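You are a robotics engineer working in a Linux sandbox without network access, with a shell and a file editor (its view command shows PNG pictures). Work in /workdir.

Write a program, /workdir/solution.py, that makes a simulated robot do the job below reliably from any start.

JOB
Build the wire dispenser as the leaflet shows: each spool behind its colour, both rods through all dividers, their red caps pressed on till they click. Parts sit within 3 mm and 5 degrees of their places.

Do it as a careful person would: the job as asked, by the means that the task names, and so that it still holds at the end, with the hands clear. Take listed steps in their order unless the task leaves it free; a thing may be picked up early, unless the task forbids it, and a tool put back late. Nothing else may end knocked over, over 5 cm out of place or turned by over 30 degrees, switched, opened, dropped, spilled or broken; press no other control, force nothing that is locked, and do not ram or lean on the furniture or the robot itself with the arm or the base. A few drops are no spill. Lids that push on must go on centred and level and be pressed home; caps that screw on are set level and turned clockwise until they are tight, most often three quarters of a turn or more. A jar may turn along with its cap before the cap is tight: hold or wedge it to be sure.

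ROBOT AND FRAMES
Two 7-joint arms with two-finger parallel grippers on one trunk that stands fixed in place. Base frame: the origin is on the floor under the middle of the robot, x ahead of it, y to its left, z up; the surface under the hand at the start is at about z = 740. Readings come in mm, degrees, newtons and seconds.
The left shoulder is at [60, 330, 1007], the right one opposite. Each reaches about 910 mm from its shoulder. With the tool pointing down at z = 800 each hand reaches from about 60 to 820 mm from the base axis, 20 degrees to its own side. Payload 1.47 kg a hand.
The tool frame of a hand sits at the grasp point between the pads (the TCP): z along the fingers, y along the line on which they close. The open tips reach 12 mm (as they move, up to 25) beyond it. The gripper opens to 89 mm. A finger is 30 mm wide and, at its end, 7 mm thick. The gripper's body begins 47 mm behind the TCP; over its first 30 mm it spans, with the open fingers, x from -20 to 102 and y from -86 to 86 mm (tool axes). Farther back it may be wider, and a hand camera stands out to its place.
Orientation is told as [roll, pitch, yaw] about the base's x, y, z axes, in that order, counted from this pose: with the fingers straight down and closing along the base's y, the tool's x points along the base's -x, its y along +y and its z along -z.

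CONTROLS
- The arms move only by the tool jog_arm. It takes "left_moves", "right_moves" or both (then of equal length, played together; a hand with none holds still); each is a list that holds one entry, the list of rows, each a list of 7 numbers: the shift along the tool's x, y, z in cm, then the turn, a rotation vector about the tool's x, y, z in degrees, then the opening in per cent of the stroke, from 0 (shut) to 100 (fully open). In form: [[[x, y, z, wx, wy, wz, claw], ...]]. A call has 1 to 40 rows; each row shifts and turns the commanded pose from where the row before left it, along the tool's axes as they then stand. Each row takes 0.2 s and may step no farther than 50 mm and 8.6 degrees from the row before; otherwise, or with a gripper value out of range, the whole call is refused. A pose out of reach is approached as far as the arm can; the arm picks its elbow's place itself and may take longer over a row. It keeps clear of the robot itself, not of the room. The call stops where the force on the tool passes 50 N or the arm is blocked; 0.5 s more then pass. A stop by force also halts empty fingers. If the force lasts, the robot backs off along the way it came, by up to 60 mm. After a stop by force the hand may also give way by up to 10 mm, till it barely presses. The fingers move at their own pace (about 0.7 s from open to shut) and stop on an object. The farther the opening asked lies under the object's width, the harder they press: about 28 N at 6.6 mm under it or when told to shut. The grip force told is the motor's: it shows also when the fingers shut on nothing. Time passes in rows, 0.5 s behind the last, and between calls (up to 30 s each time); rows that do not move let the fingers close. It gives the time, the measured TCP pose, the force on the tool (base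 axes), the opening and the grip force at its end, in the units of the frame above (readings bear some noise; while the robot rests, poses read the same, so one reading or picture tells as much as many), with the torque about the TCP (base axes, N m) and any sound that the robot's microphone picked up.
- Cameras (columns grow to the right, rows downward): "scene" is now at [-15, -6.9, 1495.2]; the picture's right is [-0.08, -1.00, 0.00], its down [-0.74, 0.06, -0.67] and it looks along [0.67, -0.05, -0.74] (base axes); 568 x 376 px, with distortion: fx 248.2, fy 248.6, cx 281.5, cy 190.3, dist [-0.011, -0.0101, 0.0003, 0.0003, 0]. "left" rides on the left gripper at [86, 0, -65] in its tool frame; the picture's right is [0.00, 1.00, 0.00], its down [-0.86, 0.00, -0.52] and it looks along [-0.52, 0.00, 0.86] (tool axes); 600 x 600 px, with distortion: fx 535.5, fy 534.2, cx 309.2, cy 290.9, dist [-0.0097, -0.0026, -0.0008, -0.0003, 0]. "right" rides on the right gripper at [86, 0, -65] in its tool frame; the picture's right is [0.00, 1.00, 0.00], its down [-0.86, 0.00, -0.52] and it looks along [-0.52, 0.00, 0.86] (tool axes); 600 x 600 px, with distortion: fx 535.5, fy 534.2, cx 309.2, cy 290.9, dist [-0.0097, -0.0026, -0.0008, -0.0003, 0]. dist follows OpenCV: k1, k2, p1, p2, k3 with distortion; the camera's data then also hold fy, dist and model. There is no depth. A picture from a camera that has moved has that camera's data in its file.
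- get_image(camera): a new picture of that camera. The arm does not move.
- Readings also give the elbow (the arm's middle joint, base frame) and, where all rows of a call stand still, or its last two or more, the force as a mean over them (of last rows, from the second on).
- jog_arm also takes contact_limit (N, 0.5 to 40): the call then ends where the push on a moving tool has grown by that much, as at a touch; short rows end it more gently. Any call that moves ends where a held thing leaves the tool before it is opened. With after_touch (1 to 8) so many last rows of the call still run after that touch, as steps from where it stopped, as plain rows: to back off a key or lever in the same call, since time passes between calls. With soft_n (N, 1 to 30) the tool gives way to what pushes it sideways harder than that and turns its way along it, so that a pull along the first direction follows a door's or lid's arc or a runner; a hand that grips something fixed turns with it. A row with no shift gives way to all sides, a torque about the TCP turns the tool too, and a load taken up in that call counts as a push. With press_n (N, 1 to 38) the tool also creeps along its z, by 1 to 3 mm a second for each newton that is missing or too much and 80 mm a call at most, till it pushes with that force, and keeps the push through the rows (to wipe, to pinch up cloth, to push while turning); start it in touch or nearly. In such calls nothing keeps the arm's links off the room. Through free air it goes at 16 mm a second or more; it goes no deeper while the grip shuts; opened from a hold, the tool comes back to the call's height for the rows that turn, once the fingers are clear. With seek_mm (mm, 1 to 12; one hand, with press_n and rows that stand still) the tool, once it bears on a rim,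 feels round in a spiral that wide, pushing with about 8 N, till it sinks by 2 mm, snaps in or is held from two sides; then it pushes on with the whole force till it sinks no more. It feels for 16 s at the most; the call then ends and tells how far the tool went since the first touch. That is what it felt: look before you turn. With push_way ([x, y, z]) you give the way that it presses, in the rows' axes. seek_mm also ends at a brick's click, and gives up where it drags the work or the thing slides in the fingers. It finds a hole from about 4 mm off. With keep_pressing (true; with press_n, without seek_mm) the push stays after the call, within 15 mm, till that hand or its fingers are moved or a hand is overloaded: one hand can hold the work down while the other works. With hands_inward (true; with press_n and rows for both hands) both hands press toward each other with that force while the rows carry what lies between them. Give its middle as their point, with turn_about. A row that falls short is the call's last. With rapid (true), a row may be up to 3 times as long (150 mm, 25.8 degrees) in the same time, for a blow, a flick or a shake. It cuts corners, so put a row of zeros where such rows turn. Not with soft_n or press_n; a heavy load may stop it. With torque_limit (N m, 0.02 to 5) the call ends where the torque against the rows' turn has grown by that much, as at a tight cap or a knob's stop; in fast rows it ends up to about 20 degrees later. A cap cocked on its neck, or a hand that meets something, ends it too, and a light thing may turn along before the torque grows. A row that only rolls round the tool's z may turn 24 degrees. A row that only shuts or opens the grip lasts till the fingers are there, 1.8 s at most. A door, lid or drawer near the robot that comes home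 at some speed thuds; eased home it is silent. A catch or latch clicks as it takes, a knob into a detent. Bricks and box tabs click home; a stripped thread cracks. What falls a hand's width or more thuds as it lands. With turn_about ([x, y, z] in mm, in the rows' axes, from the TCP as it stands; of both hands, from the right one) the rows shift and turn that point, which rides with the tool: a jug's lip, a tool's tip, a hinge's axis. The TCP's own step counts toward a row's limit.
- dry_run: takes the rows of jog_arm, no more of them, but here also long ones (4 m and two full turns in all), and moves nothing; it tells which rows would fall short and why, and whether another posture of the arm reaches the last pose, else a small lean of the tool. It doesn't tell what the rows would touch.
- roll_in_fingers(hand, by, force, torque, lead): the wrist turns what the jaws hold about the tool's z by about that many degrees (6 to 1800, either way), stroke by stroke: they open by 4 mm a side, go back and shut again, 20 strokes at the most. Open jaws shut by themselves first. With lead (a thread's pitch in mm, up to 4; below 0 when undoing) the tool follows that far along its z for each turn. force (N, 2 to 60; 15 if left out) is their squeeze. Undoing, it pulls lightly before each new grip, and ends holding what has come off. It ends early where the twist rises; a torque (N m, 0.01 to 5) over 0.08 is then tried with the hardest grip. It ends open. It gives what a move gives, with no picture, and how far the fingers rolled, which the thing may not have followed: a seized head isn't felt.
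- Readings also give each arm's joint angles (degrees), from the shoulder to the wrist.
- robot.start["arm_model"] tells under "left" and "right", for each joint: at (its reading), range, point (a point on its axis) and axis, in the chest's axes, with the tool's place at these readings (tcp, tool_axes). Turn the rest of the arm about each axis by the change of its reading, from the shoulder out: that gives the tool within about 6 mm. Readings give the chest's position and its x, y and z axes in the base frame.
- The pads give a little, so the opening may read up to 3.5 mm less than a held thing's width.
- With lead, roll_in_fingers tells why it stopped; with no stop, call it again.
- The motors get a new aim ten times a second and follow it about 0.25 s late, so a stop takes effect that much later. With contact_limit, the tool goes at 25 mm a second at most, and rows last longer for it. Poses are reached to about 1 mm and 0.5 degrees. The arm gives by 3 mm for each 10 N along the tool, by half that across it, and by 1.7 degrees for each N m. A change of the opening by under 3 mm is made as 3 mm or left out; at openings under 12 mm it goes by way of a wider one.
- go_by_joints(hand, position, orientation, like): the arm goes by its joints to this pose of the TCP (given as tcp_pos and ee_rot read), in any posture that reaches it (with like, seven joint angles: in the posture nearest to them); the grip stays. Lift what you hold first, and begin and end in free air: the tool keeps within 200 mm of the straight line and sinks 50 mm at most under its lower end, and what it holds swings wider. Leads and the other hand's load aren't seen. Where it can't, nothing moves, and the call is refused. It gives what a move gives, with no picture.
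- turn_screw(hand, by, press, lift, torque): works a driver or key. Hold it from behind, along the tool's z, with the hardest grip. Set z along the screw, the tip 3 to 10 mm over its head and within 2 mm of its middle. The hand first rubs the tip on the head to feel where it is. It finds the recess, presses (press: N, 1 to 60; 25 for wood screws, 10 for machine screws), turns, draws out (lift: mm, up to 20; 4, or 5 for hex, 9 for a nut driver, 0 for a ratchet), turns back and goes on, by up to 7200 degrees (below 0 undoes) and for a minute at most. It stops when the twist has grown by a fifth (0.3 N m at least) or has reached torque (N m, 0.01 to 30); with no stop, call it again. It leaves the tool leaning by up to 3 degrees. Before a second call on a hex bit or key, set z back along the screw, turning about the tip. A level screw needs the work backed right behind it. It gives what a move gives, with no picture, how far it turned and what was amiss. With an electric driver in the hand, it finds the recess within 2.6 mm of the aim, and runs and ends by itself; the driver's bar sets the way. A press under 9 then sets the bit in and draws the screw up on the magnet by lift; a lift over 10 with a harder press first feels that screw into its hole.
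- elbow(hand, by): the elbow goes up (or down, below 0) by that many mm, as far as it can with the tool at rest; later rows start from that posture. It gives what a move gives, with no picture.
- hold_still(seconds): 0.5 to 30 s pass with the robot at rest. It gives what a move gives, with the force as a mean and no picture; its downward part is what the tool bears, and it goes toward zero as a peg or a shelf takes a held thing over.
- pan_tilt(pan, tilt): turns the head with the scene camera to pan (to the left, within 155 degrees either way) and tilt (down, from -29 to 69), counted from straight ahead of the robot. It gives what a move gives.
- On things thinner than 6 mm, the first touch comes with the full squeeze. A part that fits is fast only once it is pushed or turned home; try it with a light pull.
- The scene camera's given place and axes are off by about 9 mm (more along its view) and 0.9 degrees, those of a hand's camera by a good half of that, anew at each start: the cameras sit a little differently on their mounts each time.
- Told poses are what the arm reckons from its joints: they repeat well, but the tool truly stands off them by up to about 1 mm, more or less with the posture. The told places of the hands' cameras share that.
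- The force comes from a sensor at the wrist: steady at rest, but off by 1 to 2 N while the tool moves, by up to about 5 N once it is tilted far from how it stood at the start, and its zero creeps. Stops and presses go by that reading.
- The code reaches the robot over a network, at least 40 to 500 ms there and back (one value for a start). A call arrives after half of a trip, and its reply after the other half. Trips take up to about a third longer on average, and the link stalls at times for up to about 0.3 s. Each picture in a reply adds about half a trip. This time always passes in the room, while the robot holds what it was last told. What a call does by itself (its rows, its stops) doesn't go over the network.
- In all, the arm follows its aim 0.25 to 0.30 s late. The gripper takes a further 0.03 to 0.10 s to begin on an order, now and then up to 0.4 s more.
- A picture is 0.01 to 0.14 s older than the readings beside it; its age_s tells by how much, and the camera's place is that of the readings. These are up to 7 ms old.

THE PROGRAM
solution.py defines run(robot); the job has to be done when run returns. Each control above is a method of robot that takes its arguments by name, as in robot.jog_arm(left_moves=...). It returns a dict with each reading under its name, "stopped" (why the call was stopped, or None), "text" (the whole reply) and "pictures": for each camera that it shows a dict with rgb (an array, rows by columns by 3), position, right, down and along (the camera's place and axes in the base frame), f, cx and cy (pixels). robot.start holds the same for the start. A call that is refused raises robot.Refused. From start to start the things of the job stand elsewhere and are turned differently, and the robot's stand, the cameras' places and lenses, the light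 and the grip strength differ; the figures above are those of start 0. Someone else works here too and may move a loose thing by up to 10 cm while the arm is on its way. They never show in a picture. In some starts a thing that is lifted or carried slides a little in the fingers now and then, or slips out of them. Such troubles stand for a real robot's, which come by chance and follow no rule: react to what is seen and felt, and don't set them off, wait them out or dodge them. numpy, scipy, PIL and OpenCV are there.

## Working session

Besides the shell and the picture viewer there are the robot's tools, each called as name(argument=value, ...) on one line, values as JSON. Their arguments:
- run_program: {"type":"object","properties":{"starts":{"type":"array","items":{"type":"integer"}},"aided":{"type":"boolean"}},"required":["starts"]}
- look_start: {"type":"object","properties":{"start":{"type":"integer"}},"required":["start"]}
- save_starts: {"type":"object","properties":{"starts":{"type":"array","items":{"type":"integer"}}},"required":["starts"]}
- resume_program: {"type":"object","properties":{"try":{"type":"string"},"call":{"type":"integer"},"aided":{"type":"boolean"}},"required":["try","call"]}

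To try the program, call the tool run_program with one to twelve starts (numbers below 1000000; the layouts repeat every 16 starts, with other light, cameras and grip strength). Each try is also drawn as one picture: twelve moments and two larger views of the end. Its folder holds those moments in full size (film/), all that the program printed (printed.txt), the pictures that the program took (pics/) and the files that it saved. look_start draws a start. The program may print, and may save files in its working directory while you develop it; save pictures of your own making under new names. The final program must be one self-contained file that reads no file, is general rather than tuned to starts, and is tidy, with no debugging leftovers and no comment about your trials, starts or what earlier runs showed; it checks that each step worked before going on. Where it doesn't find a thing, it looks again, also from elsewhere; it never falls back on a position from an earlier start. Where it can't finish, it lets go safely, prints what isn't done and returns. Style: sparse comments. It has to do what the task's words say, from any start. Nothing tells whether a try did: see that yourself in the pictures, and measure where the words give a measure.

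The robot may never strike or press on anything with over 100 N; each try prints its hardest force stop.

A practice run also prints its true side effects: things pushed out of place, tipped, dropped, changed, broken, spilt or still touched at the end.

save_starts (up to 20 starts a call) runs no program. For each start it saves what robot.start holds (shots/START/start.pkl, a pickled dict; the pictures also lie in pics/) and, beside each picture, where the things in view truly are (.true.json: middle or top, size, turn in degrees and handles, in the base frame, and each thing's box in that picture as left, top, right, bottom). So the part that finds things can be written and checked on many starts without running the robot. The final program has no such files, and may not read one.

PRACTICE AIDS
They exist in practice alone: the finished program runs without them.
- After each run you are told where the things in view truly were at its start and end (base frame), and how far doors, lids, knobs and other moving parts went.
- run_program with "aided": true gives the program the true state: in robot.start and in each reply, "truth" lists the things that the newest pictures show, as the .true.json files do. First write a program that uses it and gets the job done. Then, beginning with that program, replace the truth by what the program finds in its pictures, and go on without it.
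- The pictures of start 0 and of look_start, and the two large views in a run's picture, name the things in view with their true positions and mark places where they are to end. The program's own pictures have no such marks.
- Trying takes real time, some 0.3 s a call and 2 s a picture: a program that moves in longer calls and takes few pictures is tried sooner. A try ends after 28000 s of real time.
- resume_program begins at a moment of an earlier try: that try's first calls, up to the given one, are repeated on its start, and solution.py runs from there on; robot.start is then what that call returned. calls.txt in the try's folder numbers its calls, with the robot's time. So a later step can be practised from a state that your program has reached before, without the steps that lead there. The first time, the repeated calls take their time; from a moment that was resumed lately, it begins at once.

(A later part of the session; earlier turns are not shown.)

run_program(starts=[74,75,76,77,78,79,80,81,82,83,84,85])

```text
start 74: the program ran to its end; ended at 955 s after 603 calls; force stops 0; side effects: none; picture: runs/035_start74/film.png
truly, at the start (base frame, mm): plywood divider middle [698.0, 323.0, 787.0], turned -90.0 degrees; plywood divider middle [698.0, 286.0, 787.0], turned -90.0 degrees; plywood divider middle [698.0, 249.0, 787.0], turned -90.0 degrees; plywood divider middle [698.0, 212.0, 787.0], turned -90.0 degrees; plywood divider middle [698.0, 175.0, 787.0], turned -90.0 degrees; plywood divider middle [698.0, 138.0, 787.0], turned -90.0 degrees; red spool middle [699.0, -410.0, 771.0], turned -180.0 degrees; yellow spool middle [699.0, -260.0, 771.0], turned -180.0 degrees; green spool middle [699.0, -460.0, 771.0],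 turned -180.0 degrees; blue spool middle [699.0, -310.0, 771.0], turned -180.0 degrees; black spool middle [699.0, -360.0, 771.0], turned -180.0 degrees; locking rod middle [497.0, -355.0, 761.0], turned 0.0 degrees; locking rod middle [539.0, -355.0, 761.0], turned -180.0 degrees; rod cap middle [503.0, 200.0, 758.0], turned -173.0 degrees; rod cap middle [547.0, 200.0, 758.0], turned -173.0 degrees; dispenser base middle [588.0, -70.0, 751.0], turned -90.0 degrees
truly, at the end (base frame, mm): plywood divider middle [589.0, -157.0, 789.0], turned -90.0 degrees; plywood divider middle [589.0, -122.0, 789.0], turned -90.0 degrees; plywood divider middle [589.0, -87.0, 789.0], turned -90.0 degrees; plywood divider middle [589.0, -52.0, 789.0], turned -90.0 degrees; plywood divider middle [589.0, -17.0, 789.0], turned -90.0 degrees; plywood divider middle [589.0, 18.0, 789.0], turned -90.0 degrees; red spool middle [589.0, 1.0, 792.0], turned 180.0 degrees; yellow spool middle [589.0, -34.0, 792.0], turned -180.0 degrees; green spool middle [589.0, -70.0, 792.0], turned -180.0 degrees; blue spool middle [589.0, -105.0, 792.0], turned -180.0 degrees; black spool middle [589.0, -139.0, 792.0], turned -180.0 degrees; locking rod middle [565.0, -71.0, 818.0], turned 0.0 degrees; locking rod middle [611.0, -71.0, 818.0], turned -180.0 degrees; rod cap middle [565.0, 32.0, 818.0], turned -180.0 degrees; rod cap middle [611.0, 32.0, 818.0], turned 180.0 degrees; dispenser base middle [588.0, -70.0, 751.0], turned -90.0 degrees

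start 75: the program ran to its end; ended at 1043 s after 645 calls; force stops 0; side effects: none; picture: runs/035_start75/film.png
truly, at the start (base frame, mm): plywood divider middle [698.0, 273.0, 787.0], turned -90.0 degrees; plywood divider middle [698.0, 236.0, 787.0], turned -90.0 degrees; plywood divider middle [698.0, 199.0, 787.0], turned -90.0 degrees; plywood divider middle [698.0, 162.0, 787.0], turned -90.0 degrees; plywood divider middle [698.0, 125.0, 787.0], turned -90.0 degrees; plywood divider middle [698.0, 88.0, 787.0], turned -90.0 degrees; red spool middle [699.0, -460.0, 771.0], turned -180.0 degrees; yellow spool middle [699.0, -310.0, 771.0], turned -180.0 degrees; green spool middle [699.0, -510.0, 771.0], turned -180.0 degrees; blue spool middle [699.0, -360.0, 771.0], turned -180.0 degrees; black spool middle [699.0, -410.0, 771.0], turned -180.0 degrees; locking rod middle [497.0, -405.0, 761.0], turned 0.0 degrees; locking rod middle [539.0, -405.0, 761.0], turned -180.0 degrees; rod cap middle [503.0, 150.0, 758.0], turned -173.0 degrees; rod cap middle [547.0, 150.0, 758.0], turned -173.0 degrees; dispenser base middle [588.0, -120.0, 751.0], turned -90.0 degrees
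truly, at the end (base frame, mm): plywood divider middle [589.0, -33.0, 789.0], turned -90.0 degrees; plywood divider middle [588.0, -207.0, 789.0], turned -90.0 degrees; plywood divider middle [588.0, -172.0, 789.0], turned -90.0 degrees; plywood divider middle [588.0, -137.0, 789.0], turned -90.0 degrees; plywood divider middle [588.0, -102.0, 789.0], turned -90.0 degrees; plywood divider middle [588.0, -67.0, 789.0], turned -90.0 degrees; red spool middle [589.0, -50.0, 792.0], turned 180.0 degrees; yellow spool middle [589.0, -84.0, 792.0], turned 180.0 degrees; green spool middle [589.0, -120.0, 792.0], turned -180.0 degrees; blue spool middle [589.0, -155.0, 792.0], turned 180.0 degrees; black spool middle [589.0, -189.0, 792.0], turned 180.0 degrees; locking rod middle [565.0, -121.0, 818.0], turned 0.0 degrees; locking rod middle [611.0, -121.0, 818.0], turned 180.0 degrees; rod cap middle [565.0, -18.0, 818.0], turned 180.0 degrees; rod cap middle [611.0, -18.0, 818.0], turned 180.0 degrees; dispenser base middle [588.0, -120.0, 751.0], turned -90.0 degrees
Trouble with divider 1: a part slipped out of the left hand.

start 76: the program ran to its end; ended at 1210 s after 694 calls; force stops 0; side effects: none; picture: runs/035_start76/film.png
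truly, at the start (base frame, mm): plywood divider middle [698.0, 273.0, 787.0], turned -90.0 degrees; plywood divider middle [698.0, 236.0, 787.0], turned -90.0 degrees; plywood divider middle [698.0, 199.0, 787.0], turned -90.0 degrees; plywood divider middle [698.0, 162.0, 787.0], turned -90.0 degrees; plywood divider middle [698.0, 125.0, 787.0], turned -90.0 degrees; plywood divider middle [698.0, 88.0, 787.0], turned -90.0 degrees; red spool middle [699.0, -460.0, 771.0], turned -180.0 degrees; yellow spool middle [699.0, -310.0, 771.0], turned -180.0 degrees; green spool middle [699.0, -510.0, 771.0], turned -180.0 degrees; blue spool middle [699.0, -360.0, 771.0], turned -180.0 degrees; black spool middle [699.0, -410.0, 771.0], turned -180.0 degrees; locking rod middle [497.0, -405.0, 761.0], turned 0.0 degrees; locking rod middle [539.0, -405.0, 761.0], turned -180.0 degrees; rod cap middle [503.0, 150.0, 758.0], turned -173.0 degrees; rod cap middle [547.0, 150.0, 758.0], turned -173.0 degrees; dispenser base middle [588.0, -120.0, 751.0], turned -90.0 degrees
truly, at the end (base frame, mm): plywood divider middle [589.0, -207.0, 789.0], turned -90.0 degrees; plywood divider middle [589.0, -172.0, 789.0], turned -90.0 degrees; plywood divider middle [589.0, -137.0, 789.0], turned -90.0 degrees; plywood divider middle [588.0, -102.0, 789.0], turned 90.0 degrees; plywood divider middle [588.0, -67.0, 789.0], turned -90.0 degrees; plywood divider middle [588.0, -32.0, 789.0], turned -90.0 degrees; red spool middle [589.0, -50.0, 792.0], turned -180.0 degrees; yellow spool middle [589.0, -85.0, 792.0], turned -180.0 degrees; green spool middle [589.0, -120.0, 792.0], turned -180.0 degrees; blue spool middle [589.0, -155.0, 792.0], turned -180.0 degrees; black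 spool middle [589.0, -189.0, 792.0], turned 180.0 degrees; locking rod middle [565.0, -121.0, 818.0], turned 0.0 degrees; locking rod middle [611.0, -121.0, 818.0], turned -180.0 degrees; rod cap middle [564.0, -18.0, 818.0], turned -180.0 degrees; rod cap middle [610.0, -18.0, 818.0], turned -180.0 degrees; dispenser base middle [588.0, -120.0, 751.0], turned -90.0 degrees
Trouble with divider 3: a part slipped out of the left hand.

start 77: the program ran to its end; ended at 926 s after 592 calls; force stops 0; side effects: none; picture: runs/035_start77/film.png
truly, at the start (base frame, mm): plywood divider middle [698.0, 423.0, 787.0], turned -90.0 degrees; plywood divider middle [698.0, 386.0, 787.0], turned -90.0 degrees; plywood divider middle [698.0, 349.0, 787.0], turned -90.0 degrees; plywood divider middle [698.0, 312.0, 787.0], turned -90.0 degrees; plywood divider middle [698.0, 275.0, 787.0], turned -90.0 degrees; plywood divider middle [698.0, 238.0, 787.0], turned -90.0 degrees; red spool middle [699.0, -310.0, 771.0], turned -180.0 degrees; yellow spool middle [699.0, -160.0, 771.0], turned -180.0 degrees; green spool middle [699.0, -360.0, 771.0], turned -180.0 degrees; blue spool middle [699.0, -210.0, 771.0], turned -180.0 degrees; black spool middle [699.0, -260.0, 771.0], turned -180.0 degrees; locking rod middle [497.0, -255.0, 761.0], turned 0.0 degrees; locking rod middle [539.0, -255.0, 761.0], turned -180.0 degrees; rod cap middle [503.0, 300.0, 758.0], turned -173.0 degrees; rod cap middle [547.0, 300.0, 758.0], turned -173.0 degrees
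truly, at the end (base frame, mm): plywood divider middle [588.0, -57.0, 789.0], turned -90.0 degrees; plywood divider middle [589.0, -22.0, 789.0], turned -90.0 degrees; plywood divider middle [589.0, 12.0, 789.0], turned -90.0 degrees; plywood divider middle [589.0, 48.0, 789.0], turned -90.0 degrees; plywood divider middle [588.0, 83.0, 789.0], turned -90.0 degrees; plywood divider middle [588.0, 118.0, 789.0], turned -90.0 degrees; red spool middle [589.0, 100.0, 792.0], turned -180.0 degrees; yellow spool middle [588.0, 66.0, 792.0], turned 0.0 degrees; green spool middle [589.0, 29.0, 792.0], turned -180.0 degrees; blue spool middle [589.0, -5.0, 792.0], turned -180.0 degrees; black spool middle [589.0, -39.0, 792.0], turned 180.0 degrees; locking rod middle [565.0, 29.0, 818.0], turned 0.0 degrees; locking rod middle [612.0, 28.0, 818.0], turned 180.0 degrees; rod cap middle [565.0, 132.0, 818.0], turned 180.0 degrees; rod cap middle [612.0, 131.0, 818.0], turned 180.0 degrees; dispenser base middle [588.0, 30.0, 751.0], turned -90.0 degrees

start 78: the program ran to its end; ended at 1191 s after 603 calls; force stops 0; side effects: none; picture: runs/035_start78/film.png
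truly, at the start (base frame, mm): plywood divider middle [698.0, 423.0, 787.0], turned -90.0 degrees; plywood divider middle [698.0, 386.0, 787.0], turned -90.0 degrees; plywood divider middle [698.0, 349.0, 787.0], turned -90.0 degrees; plywood divider middle [698.0, 312.0, 787.0], turned -90.0 degrees; plywood divider middle [698.0, 275.0, 787.0], turned -90.0 degrees; plywood divider middle [698.0, 238.0, 787.0], turned -90.0 degrees; red spool middle [699.0, -310.0, 771.0], turned -180.0 degrees; yellow spool middle [699.0, -160.0, 771.0], turned -180.0 degrees; green spool middle [699.0, -360.0, 771.0], turned -180.0 degrees; blue spool middle [699.0, -210.0, 771.0], turned -180.0 degrees; black spool middle [699.0, -260.0, 771.0], turned -180.0 degrees; locking rod middle [497.0, -255.0, 761.0], turned 0.0 degrees; locking rod middle [539.0, -255.0, 761.0], turned -180.0 degrees; rod cap middle [503.0, 300.0, 758.0], turned -173.0 degrees; rod cap middle [547.0, 300.0, 758.0], turned -173.0 degrees
truly, at the end (base frame, mm): plywood divider middle [589.0, -57.0, 789.0], turned -90.0 degrees; plywood divider middle [589.0, -22.0, 789.0], turned -90.0 degrees; plywood divider middle [588.0, 13.0, 789.0], turned -90.0 degrees; plywood divider middle [588.0, 48.0, 789.0], turned -90.0 degrees; plywood divider middle [588.0, 83.0, 789.0], turned -90.0 degrees; plywood divider middle [588.0, 118.0, 789.0], turned -90.0 degrees; red spool middle [589.0, 100.0, 792.0], turned -180.0 degrees; yellow spool middle [589.0, 65.0, 792.0], turned -180.0 degrees; green spool middle [589.0, 30.0, 792.0], turned -180.0 degrees; blue spool middle [589.0, -5.0, 792.0], turned -180.0 degrees; black spool middle [589.0, -39.0, 792.0], turned -180.0 degrees; locking rod middle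 [565.0, 29.0, 818.0], turned 0.0 degrees; locking rod middle [611.0, 29.0, 818.0], turned -180.0 degrees; rod cap middle [564.0, 132.0, 818.0], turned -180.0 degrees; rod cap middle [611.0, 132.0, 818.0], turned -180.0 degrees; dispenser base middle [588.0, 30.0, 751.0], turned -90.0 degrees

start 79: the program ran to its end; ended at 965 s after 601 calls; force stops 0; side effects: none; picture: runs/035_start79/film.png
truly, at the start (base frame, mm): plywood divider middle [698.0, 423.0, 787.0], turned -90.0 degrees; plywood divider middle [698.0, 386.0, 787.0], turned -90.0 degrees; plywood divider middle [698.0, 349.0, 787.0], turned -90.0 degrees; plywood divider middle [698.0, 312.0, 787.0], turned -90.0 degrees; plywood divider middle [698.0, 275.0, 787.0], turned -90.0 degrees; plywood divider middle [698.0, 238.0, 787.0], turned -90.0 degrees; red spool middle [699.0, -310.0, 771.0], turned -180.0 degrees; yellow spool middle [699.0, -160.0, 771.0], turned -180.0 degrees; green spool middle [699.0, -360.0, 771.0], turned -180.0 degrees; blue spool middle [699.0, -210.0, 771.0], turned -180.0 degrees; black spool middle [699.0, -260.0, 771.0], turned -180.0 degrees; locking rod middle [497.0, -255.0, 761.0], turned 0.0 degrees; locking rod middle [539.0, -255.0, 761.0], turned -180.0 degrees; rod cap middle [503.0, 300.0, 758.0], turned -173.0 degrees; rod cap middle [547.0, 300.0, 758.0], turned -173.0 degrees; dispenser base middle [588.0, 30.0, 751.0], turned -90.0 degrees
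truly, at the end (base frame, mm): plywood divider middle [588.0, -57.0, 789.0], turned -90.0 degrees; plywood divider middle [588.0, -22.0, 789.0], turned -90.0 degrees; plywood divider middle [588.0, 13.0, 789.0], turned -90.0 degrees; plywood divider middle [588.0, 48.0, 789.0], turned -90.0 degrees; plywood divider middle [588.0, 83.0, 789.0], turned -90.0 degrees; plywood divider middle [588.0, 118.0, 789.0], turned -90.0 degrees; red spool middle [589.0, 101.0, 792.0], turned 180.0 degrees; yellow spool middle [589.0, 66.0, 792.0], turned 180.0 degrees; green spool middle [589.0, 30.0, 792.0], turned -180.0 degrees; blue spool middle [589.0, -5.0, 792.0], turned 180.0 degrees; black spool middle [588.0, -39.0, 792.0], turned 180.0 degrees; locking rod middle [564.0, 30.0, 818.0], turned 0.0 degrees; locking rod middle [611.0, 29.0, 818.0], turned 179.0 degrees; rod cap middle [565.0, 133.0, 818.0], turned 180.0 degrees; rod cap middle [611.0, 132.0, 818.0], turned 179.0 degrees; dispenser base middle [588.0, 30.0, 751.0], turned -90.0 degrees

start 80: the program ran to its end; ended at 1075 s after 607 calls; force stops 0; side effects: none; picture: runs/035_start80/film.png
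truly, at the start (base frame, mm): plywood divider middle [698.0, 323.0, 787.0], turned -90.0 degrees; plywood divider middle [698.0, 286.0, 787.0], turned -90.0 degrees; plywood divider middle [698.0, 249.0, 787.0], turned -90.0 degrees; plywood divider middle [698.0, 212.0, 787.0], turned -90.0 degrees; plywood divider middle [698.0, 175.0, 787.0], turned -90.0 degrees; plywood divider middle [698.0, 138.0, 787.0], turned -90.0 degrees; red spool middle [699.0, -410.0, 771.0], turned -180.0 degrees; yellow spool middle [699.0, -260.0, 771.0], turned -180.0 degrees; green spool middle [699.0, -460.0, 771.0], turned -180.0 degrees; blue spool middle [699.0, -310.0, 771.0], turned -180.0 degrees; black spool middle [699.0, -360.0, 771.0], turned -180.0 degrees; locking rod middle [497.0, -355.0, 761.0], turned 0.0 degrees; locking rod middle [539.0, -355.0, 761.0], turned -180.0 degrees; rod cap middle [503.0, 200.0, 758.0], turned -173.0 degrees; rod cap middle [547.0, 200.0, 758.0], turned -173.0 degrees; dispenser base middle [588.0, -70.0, 751.0], turned -90.0 degrees
truly, at the end (base frame, mm): plywood divider middle [589.0, -157.0, 789.0], turned -90.0 degrees; plywood divider middle [589.0, -122.0, 789.0], turned -90.0 degrees; plywood divider middle [589.0, -88.0, 789.0], turned -90.0 degrees; plywood divider middle [589.0, -52.0, 789.0], turned -90.0 degrees; plywood divider middle [589.0, -17.0, 789.0], turned -90.0 degrees; plywood divider middle [589.0, 18.0, 789.0], turned -90.0 degrees; red spool middle [589.0, 0.0, 792.0], turned -180.0 degrees; yellow spool middle [589.0, -34.0, 792.0], turned -180.0 degrees; green spool middle [589.0, -70.0, 792.0], turned -180.0 degrees; blue spool middle [589.0, -105.0, 792.0], turned -180.0 degrees; black spool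 middle [589.0, -139.0, 792.0], turned -180.0 degrees; locking rod middle [565.0, -71.0, 818.0], turned 0.0 degrees; locking rod middle [611.0, -71.0, 818.0], turned -180.0 degrees; rod cap middle [565.0, 32.0, 818.0], turned -180.0 degrees; rod cap middle [611.0, 32.0, 818.0], turned -180.0 degrees; dispenser base middle [588.0, -70.0, 751.0], turned -90.0 degrees

start 81: the program ran to its end; ended at 1062 s after 611 calls; force stops 0; side effects: none; picture: runs/035_start81/film.png
truly, at the start (base frame, mm): plywood divider middle [698.0, 323.0, 787.0], turned -90.0 degrees; plywood divider middle [698.0, 286.0, 787.0], turned -90.0 degrees; plywood divider middle [698.0, 249.0, 787.0], turned -90.0 degrees; plywood divider middle [698.0, 212.0, 787.0], turned -90.0 degrees; plywood divider middle [698.0, 175.0, 787.0], turned -90.0 degrees; plywood divider middle [698.0, 138.0, 787.0], turned -90.0 degrees; red spool middle [699.0, -410.0, 771.0], turned -180.0 degrees; yellow spool middle [699.0, -260.0, 771.0], turned -180.0 degrees; green spool middle [699.0, -460.0, 771.0], turned -180.0 degrees; blue spool middle [699.0, -310.0, 771.0], turned -180.0 degrees; black spool middle [699.0, -360.0, 771.0], turned -180.0 degrees; locking rod middle [497.0, -355.0, 761.0], turned 0.0 degrees; locking rod middle [539.0, -355.0, 761.0], turned -180.0 degrees; rod cap middle [503.0, 200.0, 758.0], turned -173.0 degrees; rod cap middle [547.0, 200.0, 758.0], turned -173.0 degrees; dispenser base middle [588.0, -70.0, 751.0], turned -90.0 degrees
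truly, at the end (base frame, mm): plywood divider middle [588.0, -157.0, 789.0], turned -90.0 degrees; plywood divider middle [588.0, -122.0, 789.0], turned -90.0 degrees; plywood divider middle [588.0, -88.0, 789.0], turned -90.0 degrees; plywood divider middle [588.0, -52.0, 789.0], turned -90.0 degrees; plywood divider middle [588.0, -17.0, 789.0], turned -90.0 degrees; plywood divider middle [588.0, 18.0, 789.0], turned -90.0 degrees; red spool middle [589.0, 1.0, 792.0], turned 180.0 degrees; yellow spool middle [589.0, -34.0, 792.0], turned 180.0 degrees; green spool middle [588.0, -70.0, 792.0], turned -180.0 degrees; blue spool middle [588.0, -105.0, 792.0], turned -180.0 degrees; black spool middle [588.0, -139.0, 792.0], turned 180.0 degrees; locking rod middle [564.0, -71.0, 818.0], turned 0.0 degrees; locking rod middle [611.0, -71.0, 818.0], turned -180.0 degrees; rod cap middle [565.0, 32.0, 818.0], turned 180.0 degrees; rod cap middle [611.0, 32.0, 818.0], turned -180.0 degrees; dispenser base middle [588.0, -70.0, 751.0], turned -90.0 degrees

start 82: the program ran to its end; ended at 1035 s after 614 calls; force stops 0; side effects: none; picture: runs/035_start82/film.png
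truly, at the start (base frame, mm): plywood divider middle [698.0, 323.0, 787.0], turned -90.0 degrees; plywood divider middle [698.0, 286.0, 787.0], turned -90.0 degrees; plywood divider middle [698.0, 249.0, 787.0], turned -90.0 degrees; plywood divider middle [698.0, 212.0, 787.0], turned -90.0 degrees; plywood divider middle [698.0, 175.0, 787.0], turned -90.0 degrees; plywood divider middle [698.0, 138.0, 787.0], turned -90.0 degrees; red spool middle [699.0, -410.0, 771.0], turned -180.0 degrees; yellow spool middle [699.0, -260.0, 771.0], turned -180.0 degrees; green spool middle [699.0, -460.0, 771.0], turned -180.0 degrees; blue spool middle [699.0, -310.0, 771.0], turned -180.0 degrees; black spool middle [699.0, -360.0, 771.0], turned -180.0 degrees; locking rod middle [497.0, -355.0, 761.0], turned 0.0 degrees; locking rod middle [539.0, -355.0, 761.0], turned -180.0 degrees; rod cap middle [503.0, 200.0, 758.0], turned -173.0 degrees; rod cap middle [547.0, 200.0, 758.0], turned -173.0 degrees; dispenser base middle [588.0, -70.0, 751.0], turned -90.0 degrees
truly, at the end (base frame, mm): plywood divider middle [588.0, -157.0, 789.0], turned -90.0 degrees; plywood divider middle [588.0, -122.0, 789.0], turned -90.0 degrees; plywood divider middle [588.0, -87.0, 789.0], turned -90.0 degrees; plywood divider middle [588.0, -52.0, 789.0], turned -90.0 degrees; plywood divider middle [588.0, -17.0, 789.0], turned -90.0 degrees; plywood divider middle [588.0, 18.0, 789.0], turned -90.0 degrees; red spool middle [589.0, 0.0, 792.0], turned -180.0 degrees; yellow spool middle [589.0, -35.0, 792.0], turned -180.0 degrees; green spool middle [589.0, -70.0, 792.0], turned -179.0 degrees; blue spool middle [589.0, -105.0, 792.0], turned -180.0 degrees; black spool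 middle [589.0, -140.0, 792.0], turned 180.0 degrees; locking rod middle [565.0, -71.0, 818.0], turned 0.0 degrees; locking rod middle [611.0, -71.0, 818.0], turned -180.0 degrees; rod cap middle [565.0, 32.0, 818.0], turned -180.0 degrees; rod cap middle [611.0, 32.0, 818.0], turned -180.0 degrees; dispenser base middle [588.0, -70.0, 751.0], turned -90.0 degrees

start 83: the program ran to its end; ended at 1244 s after 619 calls; force stops 0; side effects: none; picture: runs/035_start83/film.png
truly, at the start (base frame, mm): plywood divider middle [748.0, 373.0, 787.0], turned -90.0 degrees; plywood divider middle [748.0, 336.0, 787.0], turned -90.0 degrees; plywood divider middle [748.0, 299.0, 787.0], turned -90.0 degrees; plywood divider middle [748.0, 262.0, 787.0], turned -90.0 degrees; plywood divider middle [748.0, 225.0, 787.0], turned -90.0 degrees; plywood divider middle [748.0, 188.0, 787.0], turned -90.0 degrees; red spool middle [749.0, -360.0, 771.0], turned -180.0 degrees; yellow spool middle [749.0, -210.0, 771.0], turned -180.0 degrees; green spool middle [749.0, -410.0, 771.0], turned -180.0 degrees; blue spool middle [749.0, -260.0, 771.0], turned -180.0 degrees; black spool middle [749.0, -310.0, 771.0], turned -180.0 degrees; locking rod middle [547.0, -305.0, 761.0], turned 0.0 degrees; locking rod middle [589.0, -305.0, 761.0], turned -180.0 degrees; rod cap middle [553.0, 250.0, 758.0], turned -173.0 degrees; rod cap middle [597.0, 250.0, 758.0], turned -173.0 degrees; dispenser base middle [638.0, -20.0, 751.0], turned -90.0 degrees
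truly, at the end (base frame, mm): plywood divider middle [638.0, -107.0, 789.0], turned -90.0 degrees; plywood divider middle [638.0, -72.0, 789.0], turned -90.0 degrees; plywood divider middle [638.0, -37.0, 789.0], turned -90.0 degrees; plywood divider middle [638.0, -2.0, 789.0], turned -90.0 degrees; plywood divider middle [638.0, 33.0, 789.0], turned -90.0 degrees; plywood divider middle [638.0, 68.0, 789.0], turned -90.0 degrees; red spool middle [638.0, 51.0, 792.0], turned 180.0 degrees; yellow spool middle [638.0, 15.0, 792.0], turned -180.0 degrees; green spool middle [638.0, -20.0, 792.0], turned -179.0 degrees; blue spool middle [637.0, -55.0, 792.0], turned 180.0 degrees; black spool middle [637.0, -89.0, 792.0], turned 180.0 degrees; locking rod middle [614.0, -21.0, 818.0], turned 0.0 degrees; locking rod middle [660.0, -21.0, 818.0], turned 180.0 degrees; rod cap middle [614.0, 82.0, 818.0], turned 180.0 degrees; rod cap middle [660.0, 82.0, 818.0], turned 180.0 degrees

start 84: the program ran to its end; ended at 1082 s after 638 calls; force stops 0; side effects: none; picture: runs/035_start84/film.png
truly, at the start (base frame, mm): plywood divider middle [698.0, 423.0, 787.0], turned -90.0 degrees; plywood divider middle [698.0, 386.0, 787.0], turned -90.0 degrees; plywood divider middle [698.0, 349.0, 787.0], turned -90.0 degrees; plywood divider middle [698.0, 312.0, 787.0], turned -90.0 degrees; plywood divider middle [698.0, 275.0, 787.0], turned -90.0 degrees; plywood divider middle [698.0, 238.0, 787.0], turned -90.0 degrees; red spool middle [699.0, -310.0, 771.0], turned -180.0 degrees; yellow spool middle [699.0, -160.0, 771.0], turned -180.0 degrees; green spool middle [699.0, -360.0, 771.0], turned -180.0 degrees; blue spool middle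 [699.0, -210.0, 771.0], turned -180.0 degrees; black spool middle [699.0, -260.0, 771.0], turned -180.0 degrees; locking rod middle [497.0, -255.0, 761.0], turned 0.0 degrees; locking rod middle [539.0, -255.0, 761.0], turned -180.0 degrees; rod cap middle [503.0, 300.0, 758.0], turned -173.0 degrees; rod cap middle [547.0, 300.0, 758.0], turned -173.0 degrees; dispenser base middle [588.0, 30.0, 751.0], turned -90.0 degrees
truly, at the end (base frame, mm): plywood divider middle [589.0, -57.0, 789.0], turned -90.0 degrees; plywood divider middle [588.0, -22.0, 789.0], turned -90.0 degrees; plywood divider middle [588.0, 12.0, 789.0], turned -90.0 degrees; plywood divider middle [588.0, 48.0, 789.0], turned -90.0 degrees; plywood divider middle [588.0, 83.0, 789.0], turned -90.0 degrees; plywood divider middle [587.0, 118.0, 789.0], turned -90.0 degrees; red spool middle [588.0, 101.0, 792.0], turned -180.0 degrees; yellow spool middle [588.0, 66.0, 792.0], turned -180.0 degrees; green spool middle [588.0, 30.0, 792.0], turned -179.0 degrees; blue spool middle [589.0, -5.0, 792.0], turned -179.0 degrees; black spool middle [589.0, -39.0, 792.0], turned -180.0 degrees; locking rod middle [565.0, 29.0, 818.0], turned 0.0 degrees; locking rod middle [610.0, 29.0, 818.0], turned -180.0 degrees; rod cap middle [564.0, 132.0, 818.0], turned -180.0 degrees; rod cap middle [610.0, 132.0, 818.0], turned -180.0 degrees; dispenser base middle [588.0, 30.0, 751.0], turned -90.0 degrees

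start 85: the program ran to its end; ended at 979 s after 613 calls; force stops 0; side effects: none; picture: runs/035_start85/film.png
truly, at the start (base frame, mm): plywood divider middle [698.0, 423.0, 787.0], turned -90.0 degrees; plywood divider middle [698.0, 386.0, 787.0], turned -90.0 degrees; plywood divider middle [698.0, 349.0, 787.0], turned -90.0 degrees; plywood divider middle [698.0, 312.0, 787.0], turned -90.0 degrees; plywood divider middle [698.0, 275.0, 787.0], turned -90.0 degrees; plywood divider middle [698.0, 238.0, 787.0], turned -90.0 degrees; red spool middle [699.0, -310.0, 771.0], turned -180.0 degrees; yellow spool middle [699.0, -160.0, 771.0], turned -180.0 degrees; green spool middle [699.0, -360.0, 771.0], turned -180.0 degrees; blue spool middle [699.0, -210.0, 771.0], turned -180.0 degrees; black spool middle [699.0, -260.0, 771.0], turned -180.0 degrees; locking rod middle [497.0, -255.0, 761.0], turned 0.0 degrees; locking rod middle [539.0, -255.0, 761.0], turned -180.0 degrees; rod cap middle [503.0, 300.0, 758.0], turned -173.0 degrees; rod cap middle [547.0, 300.0, 758.0], turned -173.0 degrees
truly, at the end (base frame, mm): plywood divider middle [588.0, -57.0, 789.0], turned -90.0 degrees; plywood divider middle [588.0, -22.0, 789.0], turned -90.0 degrees; plywood divider middle [588.0, 13.0, 789.0], turned -90.0 degrees; plywood divider middle [588.0, 48.0, 789.0], turned -90.0 degrees; plywood divider middle [588.0, 83.0, 789.0], turned -90.0 degrees; plywood divider middle [588.0, 117.0, 789.0], turned -90.0 degrees; red spool middle [588.0, 100.0, 792.0], turned -180.0 degrees; yellow spool middle [589.0, 66.0, 792.0], turned 180.0 degrees; green spool middle [589.0, 30.0, 792.0], turned -180.0 degrees; blue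 spool middle [588.0, -5.0, 792.0], turned 180.0 degrees; black spool middle [588.0, -39.0, 792.0], turned 180.0 degrees; locking rod middle [565.0, 28.0, 818.0], turned 0.0 degrees; locking rod middle [611.0, 27.0, 818.0], turned 180.0 degrees; rod cap middle [565.0, 131.0, 818.0], turned 180.0 degrees; rod cap middle [611.0, 130.0, 818.0], turned 180.0 degrees; dispenser base middle [588.0, 30.0, 751.0], turned -90.0 degrees
```

```bash
cd /workdir && md5sum solution.py runs/035_start85/solution.py && python3 - <<'E'
import cv2,numpy as np,glob
ims=[]
for k in (76,77,85):
    P=sorted(glob.glob(f'runs/035_start{k}/pics/*.png'),key=lambda p:int(p.split('/')[-1].split('_')[0]))
    print(k,P[-1]); ims.append((255*(cv2.imread(P[-1])/255.)**0.7).astype('uint8'))
cv2.imwrite('dev/t.png',np.hstack(ims))
E
cat runs/035_start*/printed.txt
for f in runs/034*/log.txt; do echo -n "${f:14:2}: "; sed -n '/== the cap of the rear/,$p' $f | grep "seated \[" | sed 's/[][]/ /g' | awk '{printf "%s ",$3}'; done; echo
```

```text
f21987a33a22fc6e9861e49d9317e43b  solution.py
f21987a33a22fc6e9861e49d9317e43b  runs/035_start85/solution.py
76 runs/035_start76/pics/751_left.png
77 runs/035_start77/pics/647_left.png
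85 runs/035_start85/pics/668_left.png
Trouble with divider 1: a part slipped out of the left hand.
Trouble with divider 3: a part slipped out of the left hand.
62: 0.52 0.78 63: 0.55 -0.81 64: 1.16 1.03 65: 0.97 0.58 66: 0.88 0.29 67: 1.33 0.53 68: 0.54 0.26 69: 0.23 -0.07 70: 1.24 0.16 71: 0.11 0.57 72: 0.5 0.8 73: 0.15 -0.43 
```

View /workdir/dev/t.png

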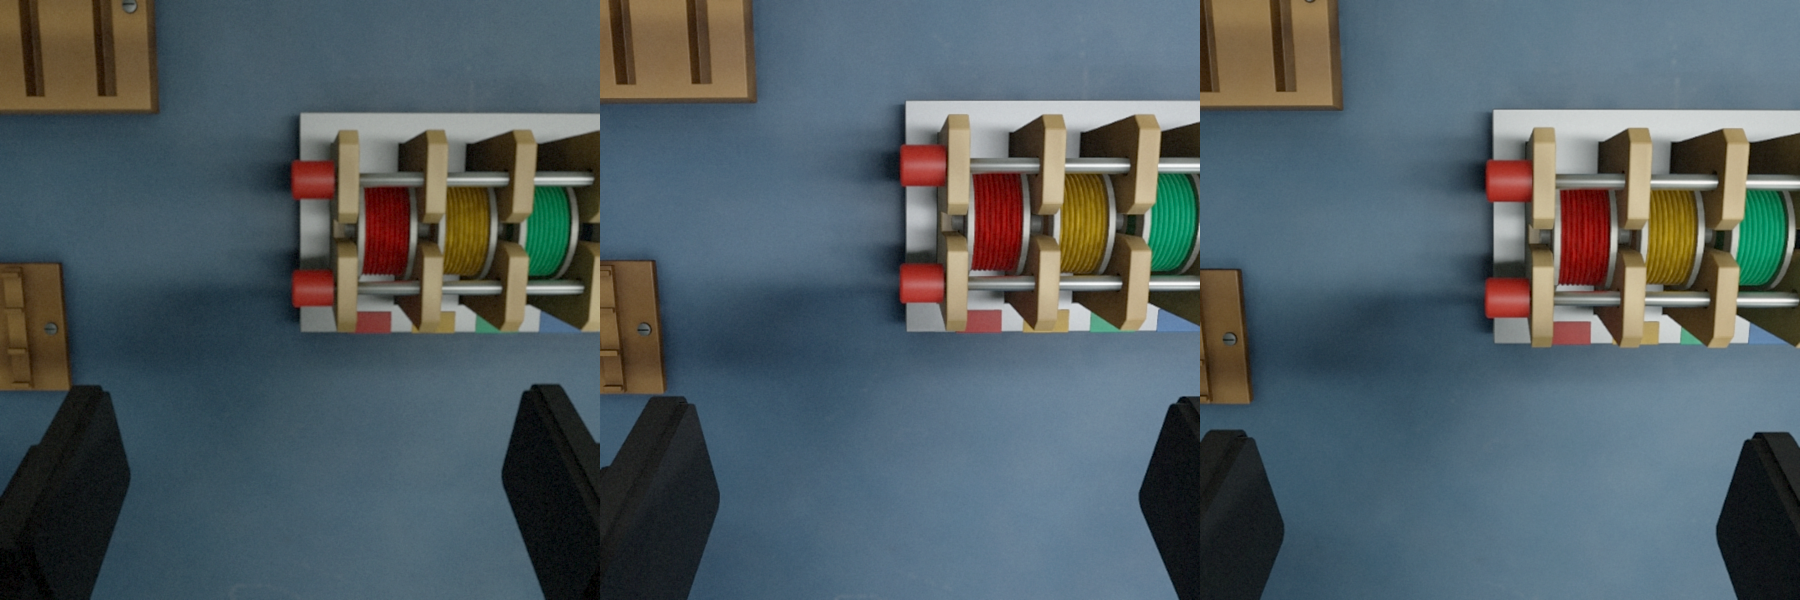

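View /workdir/runs/035_start76/film.png

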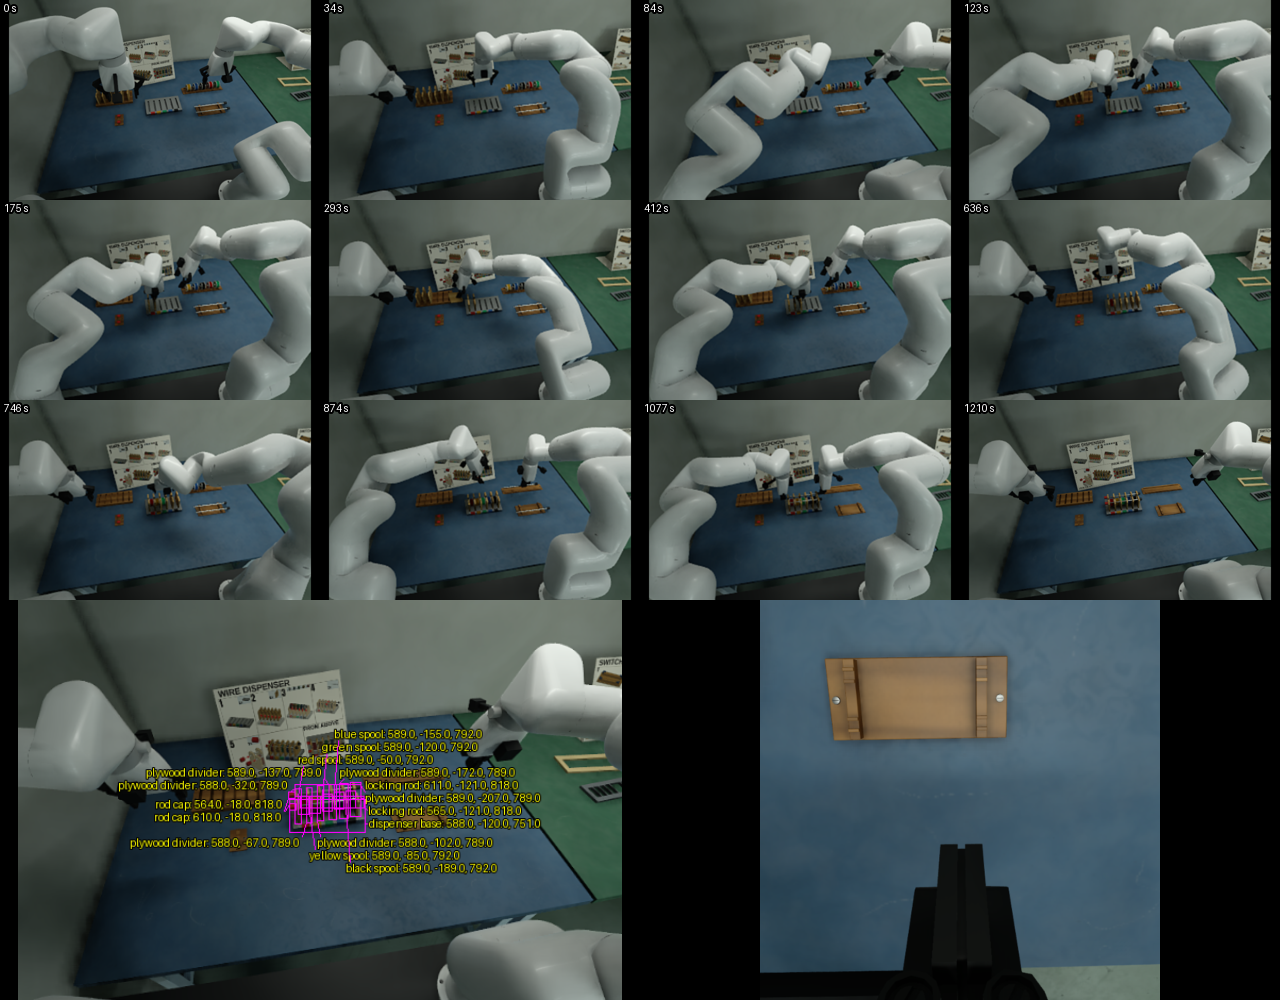

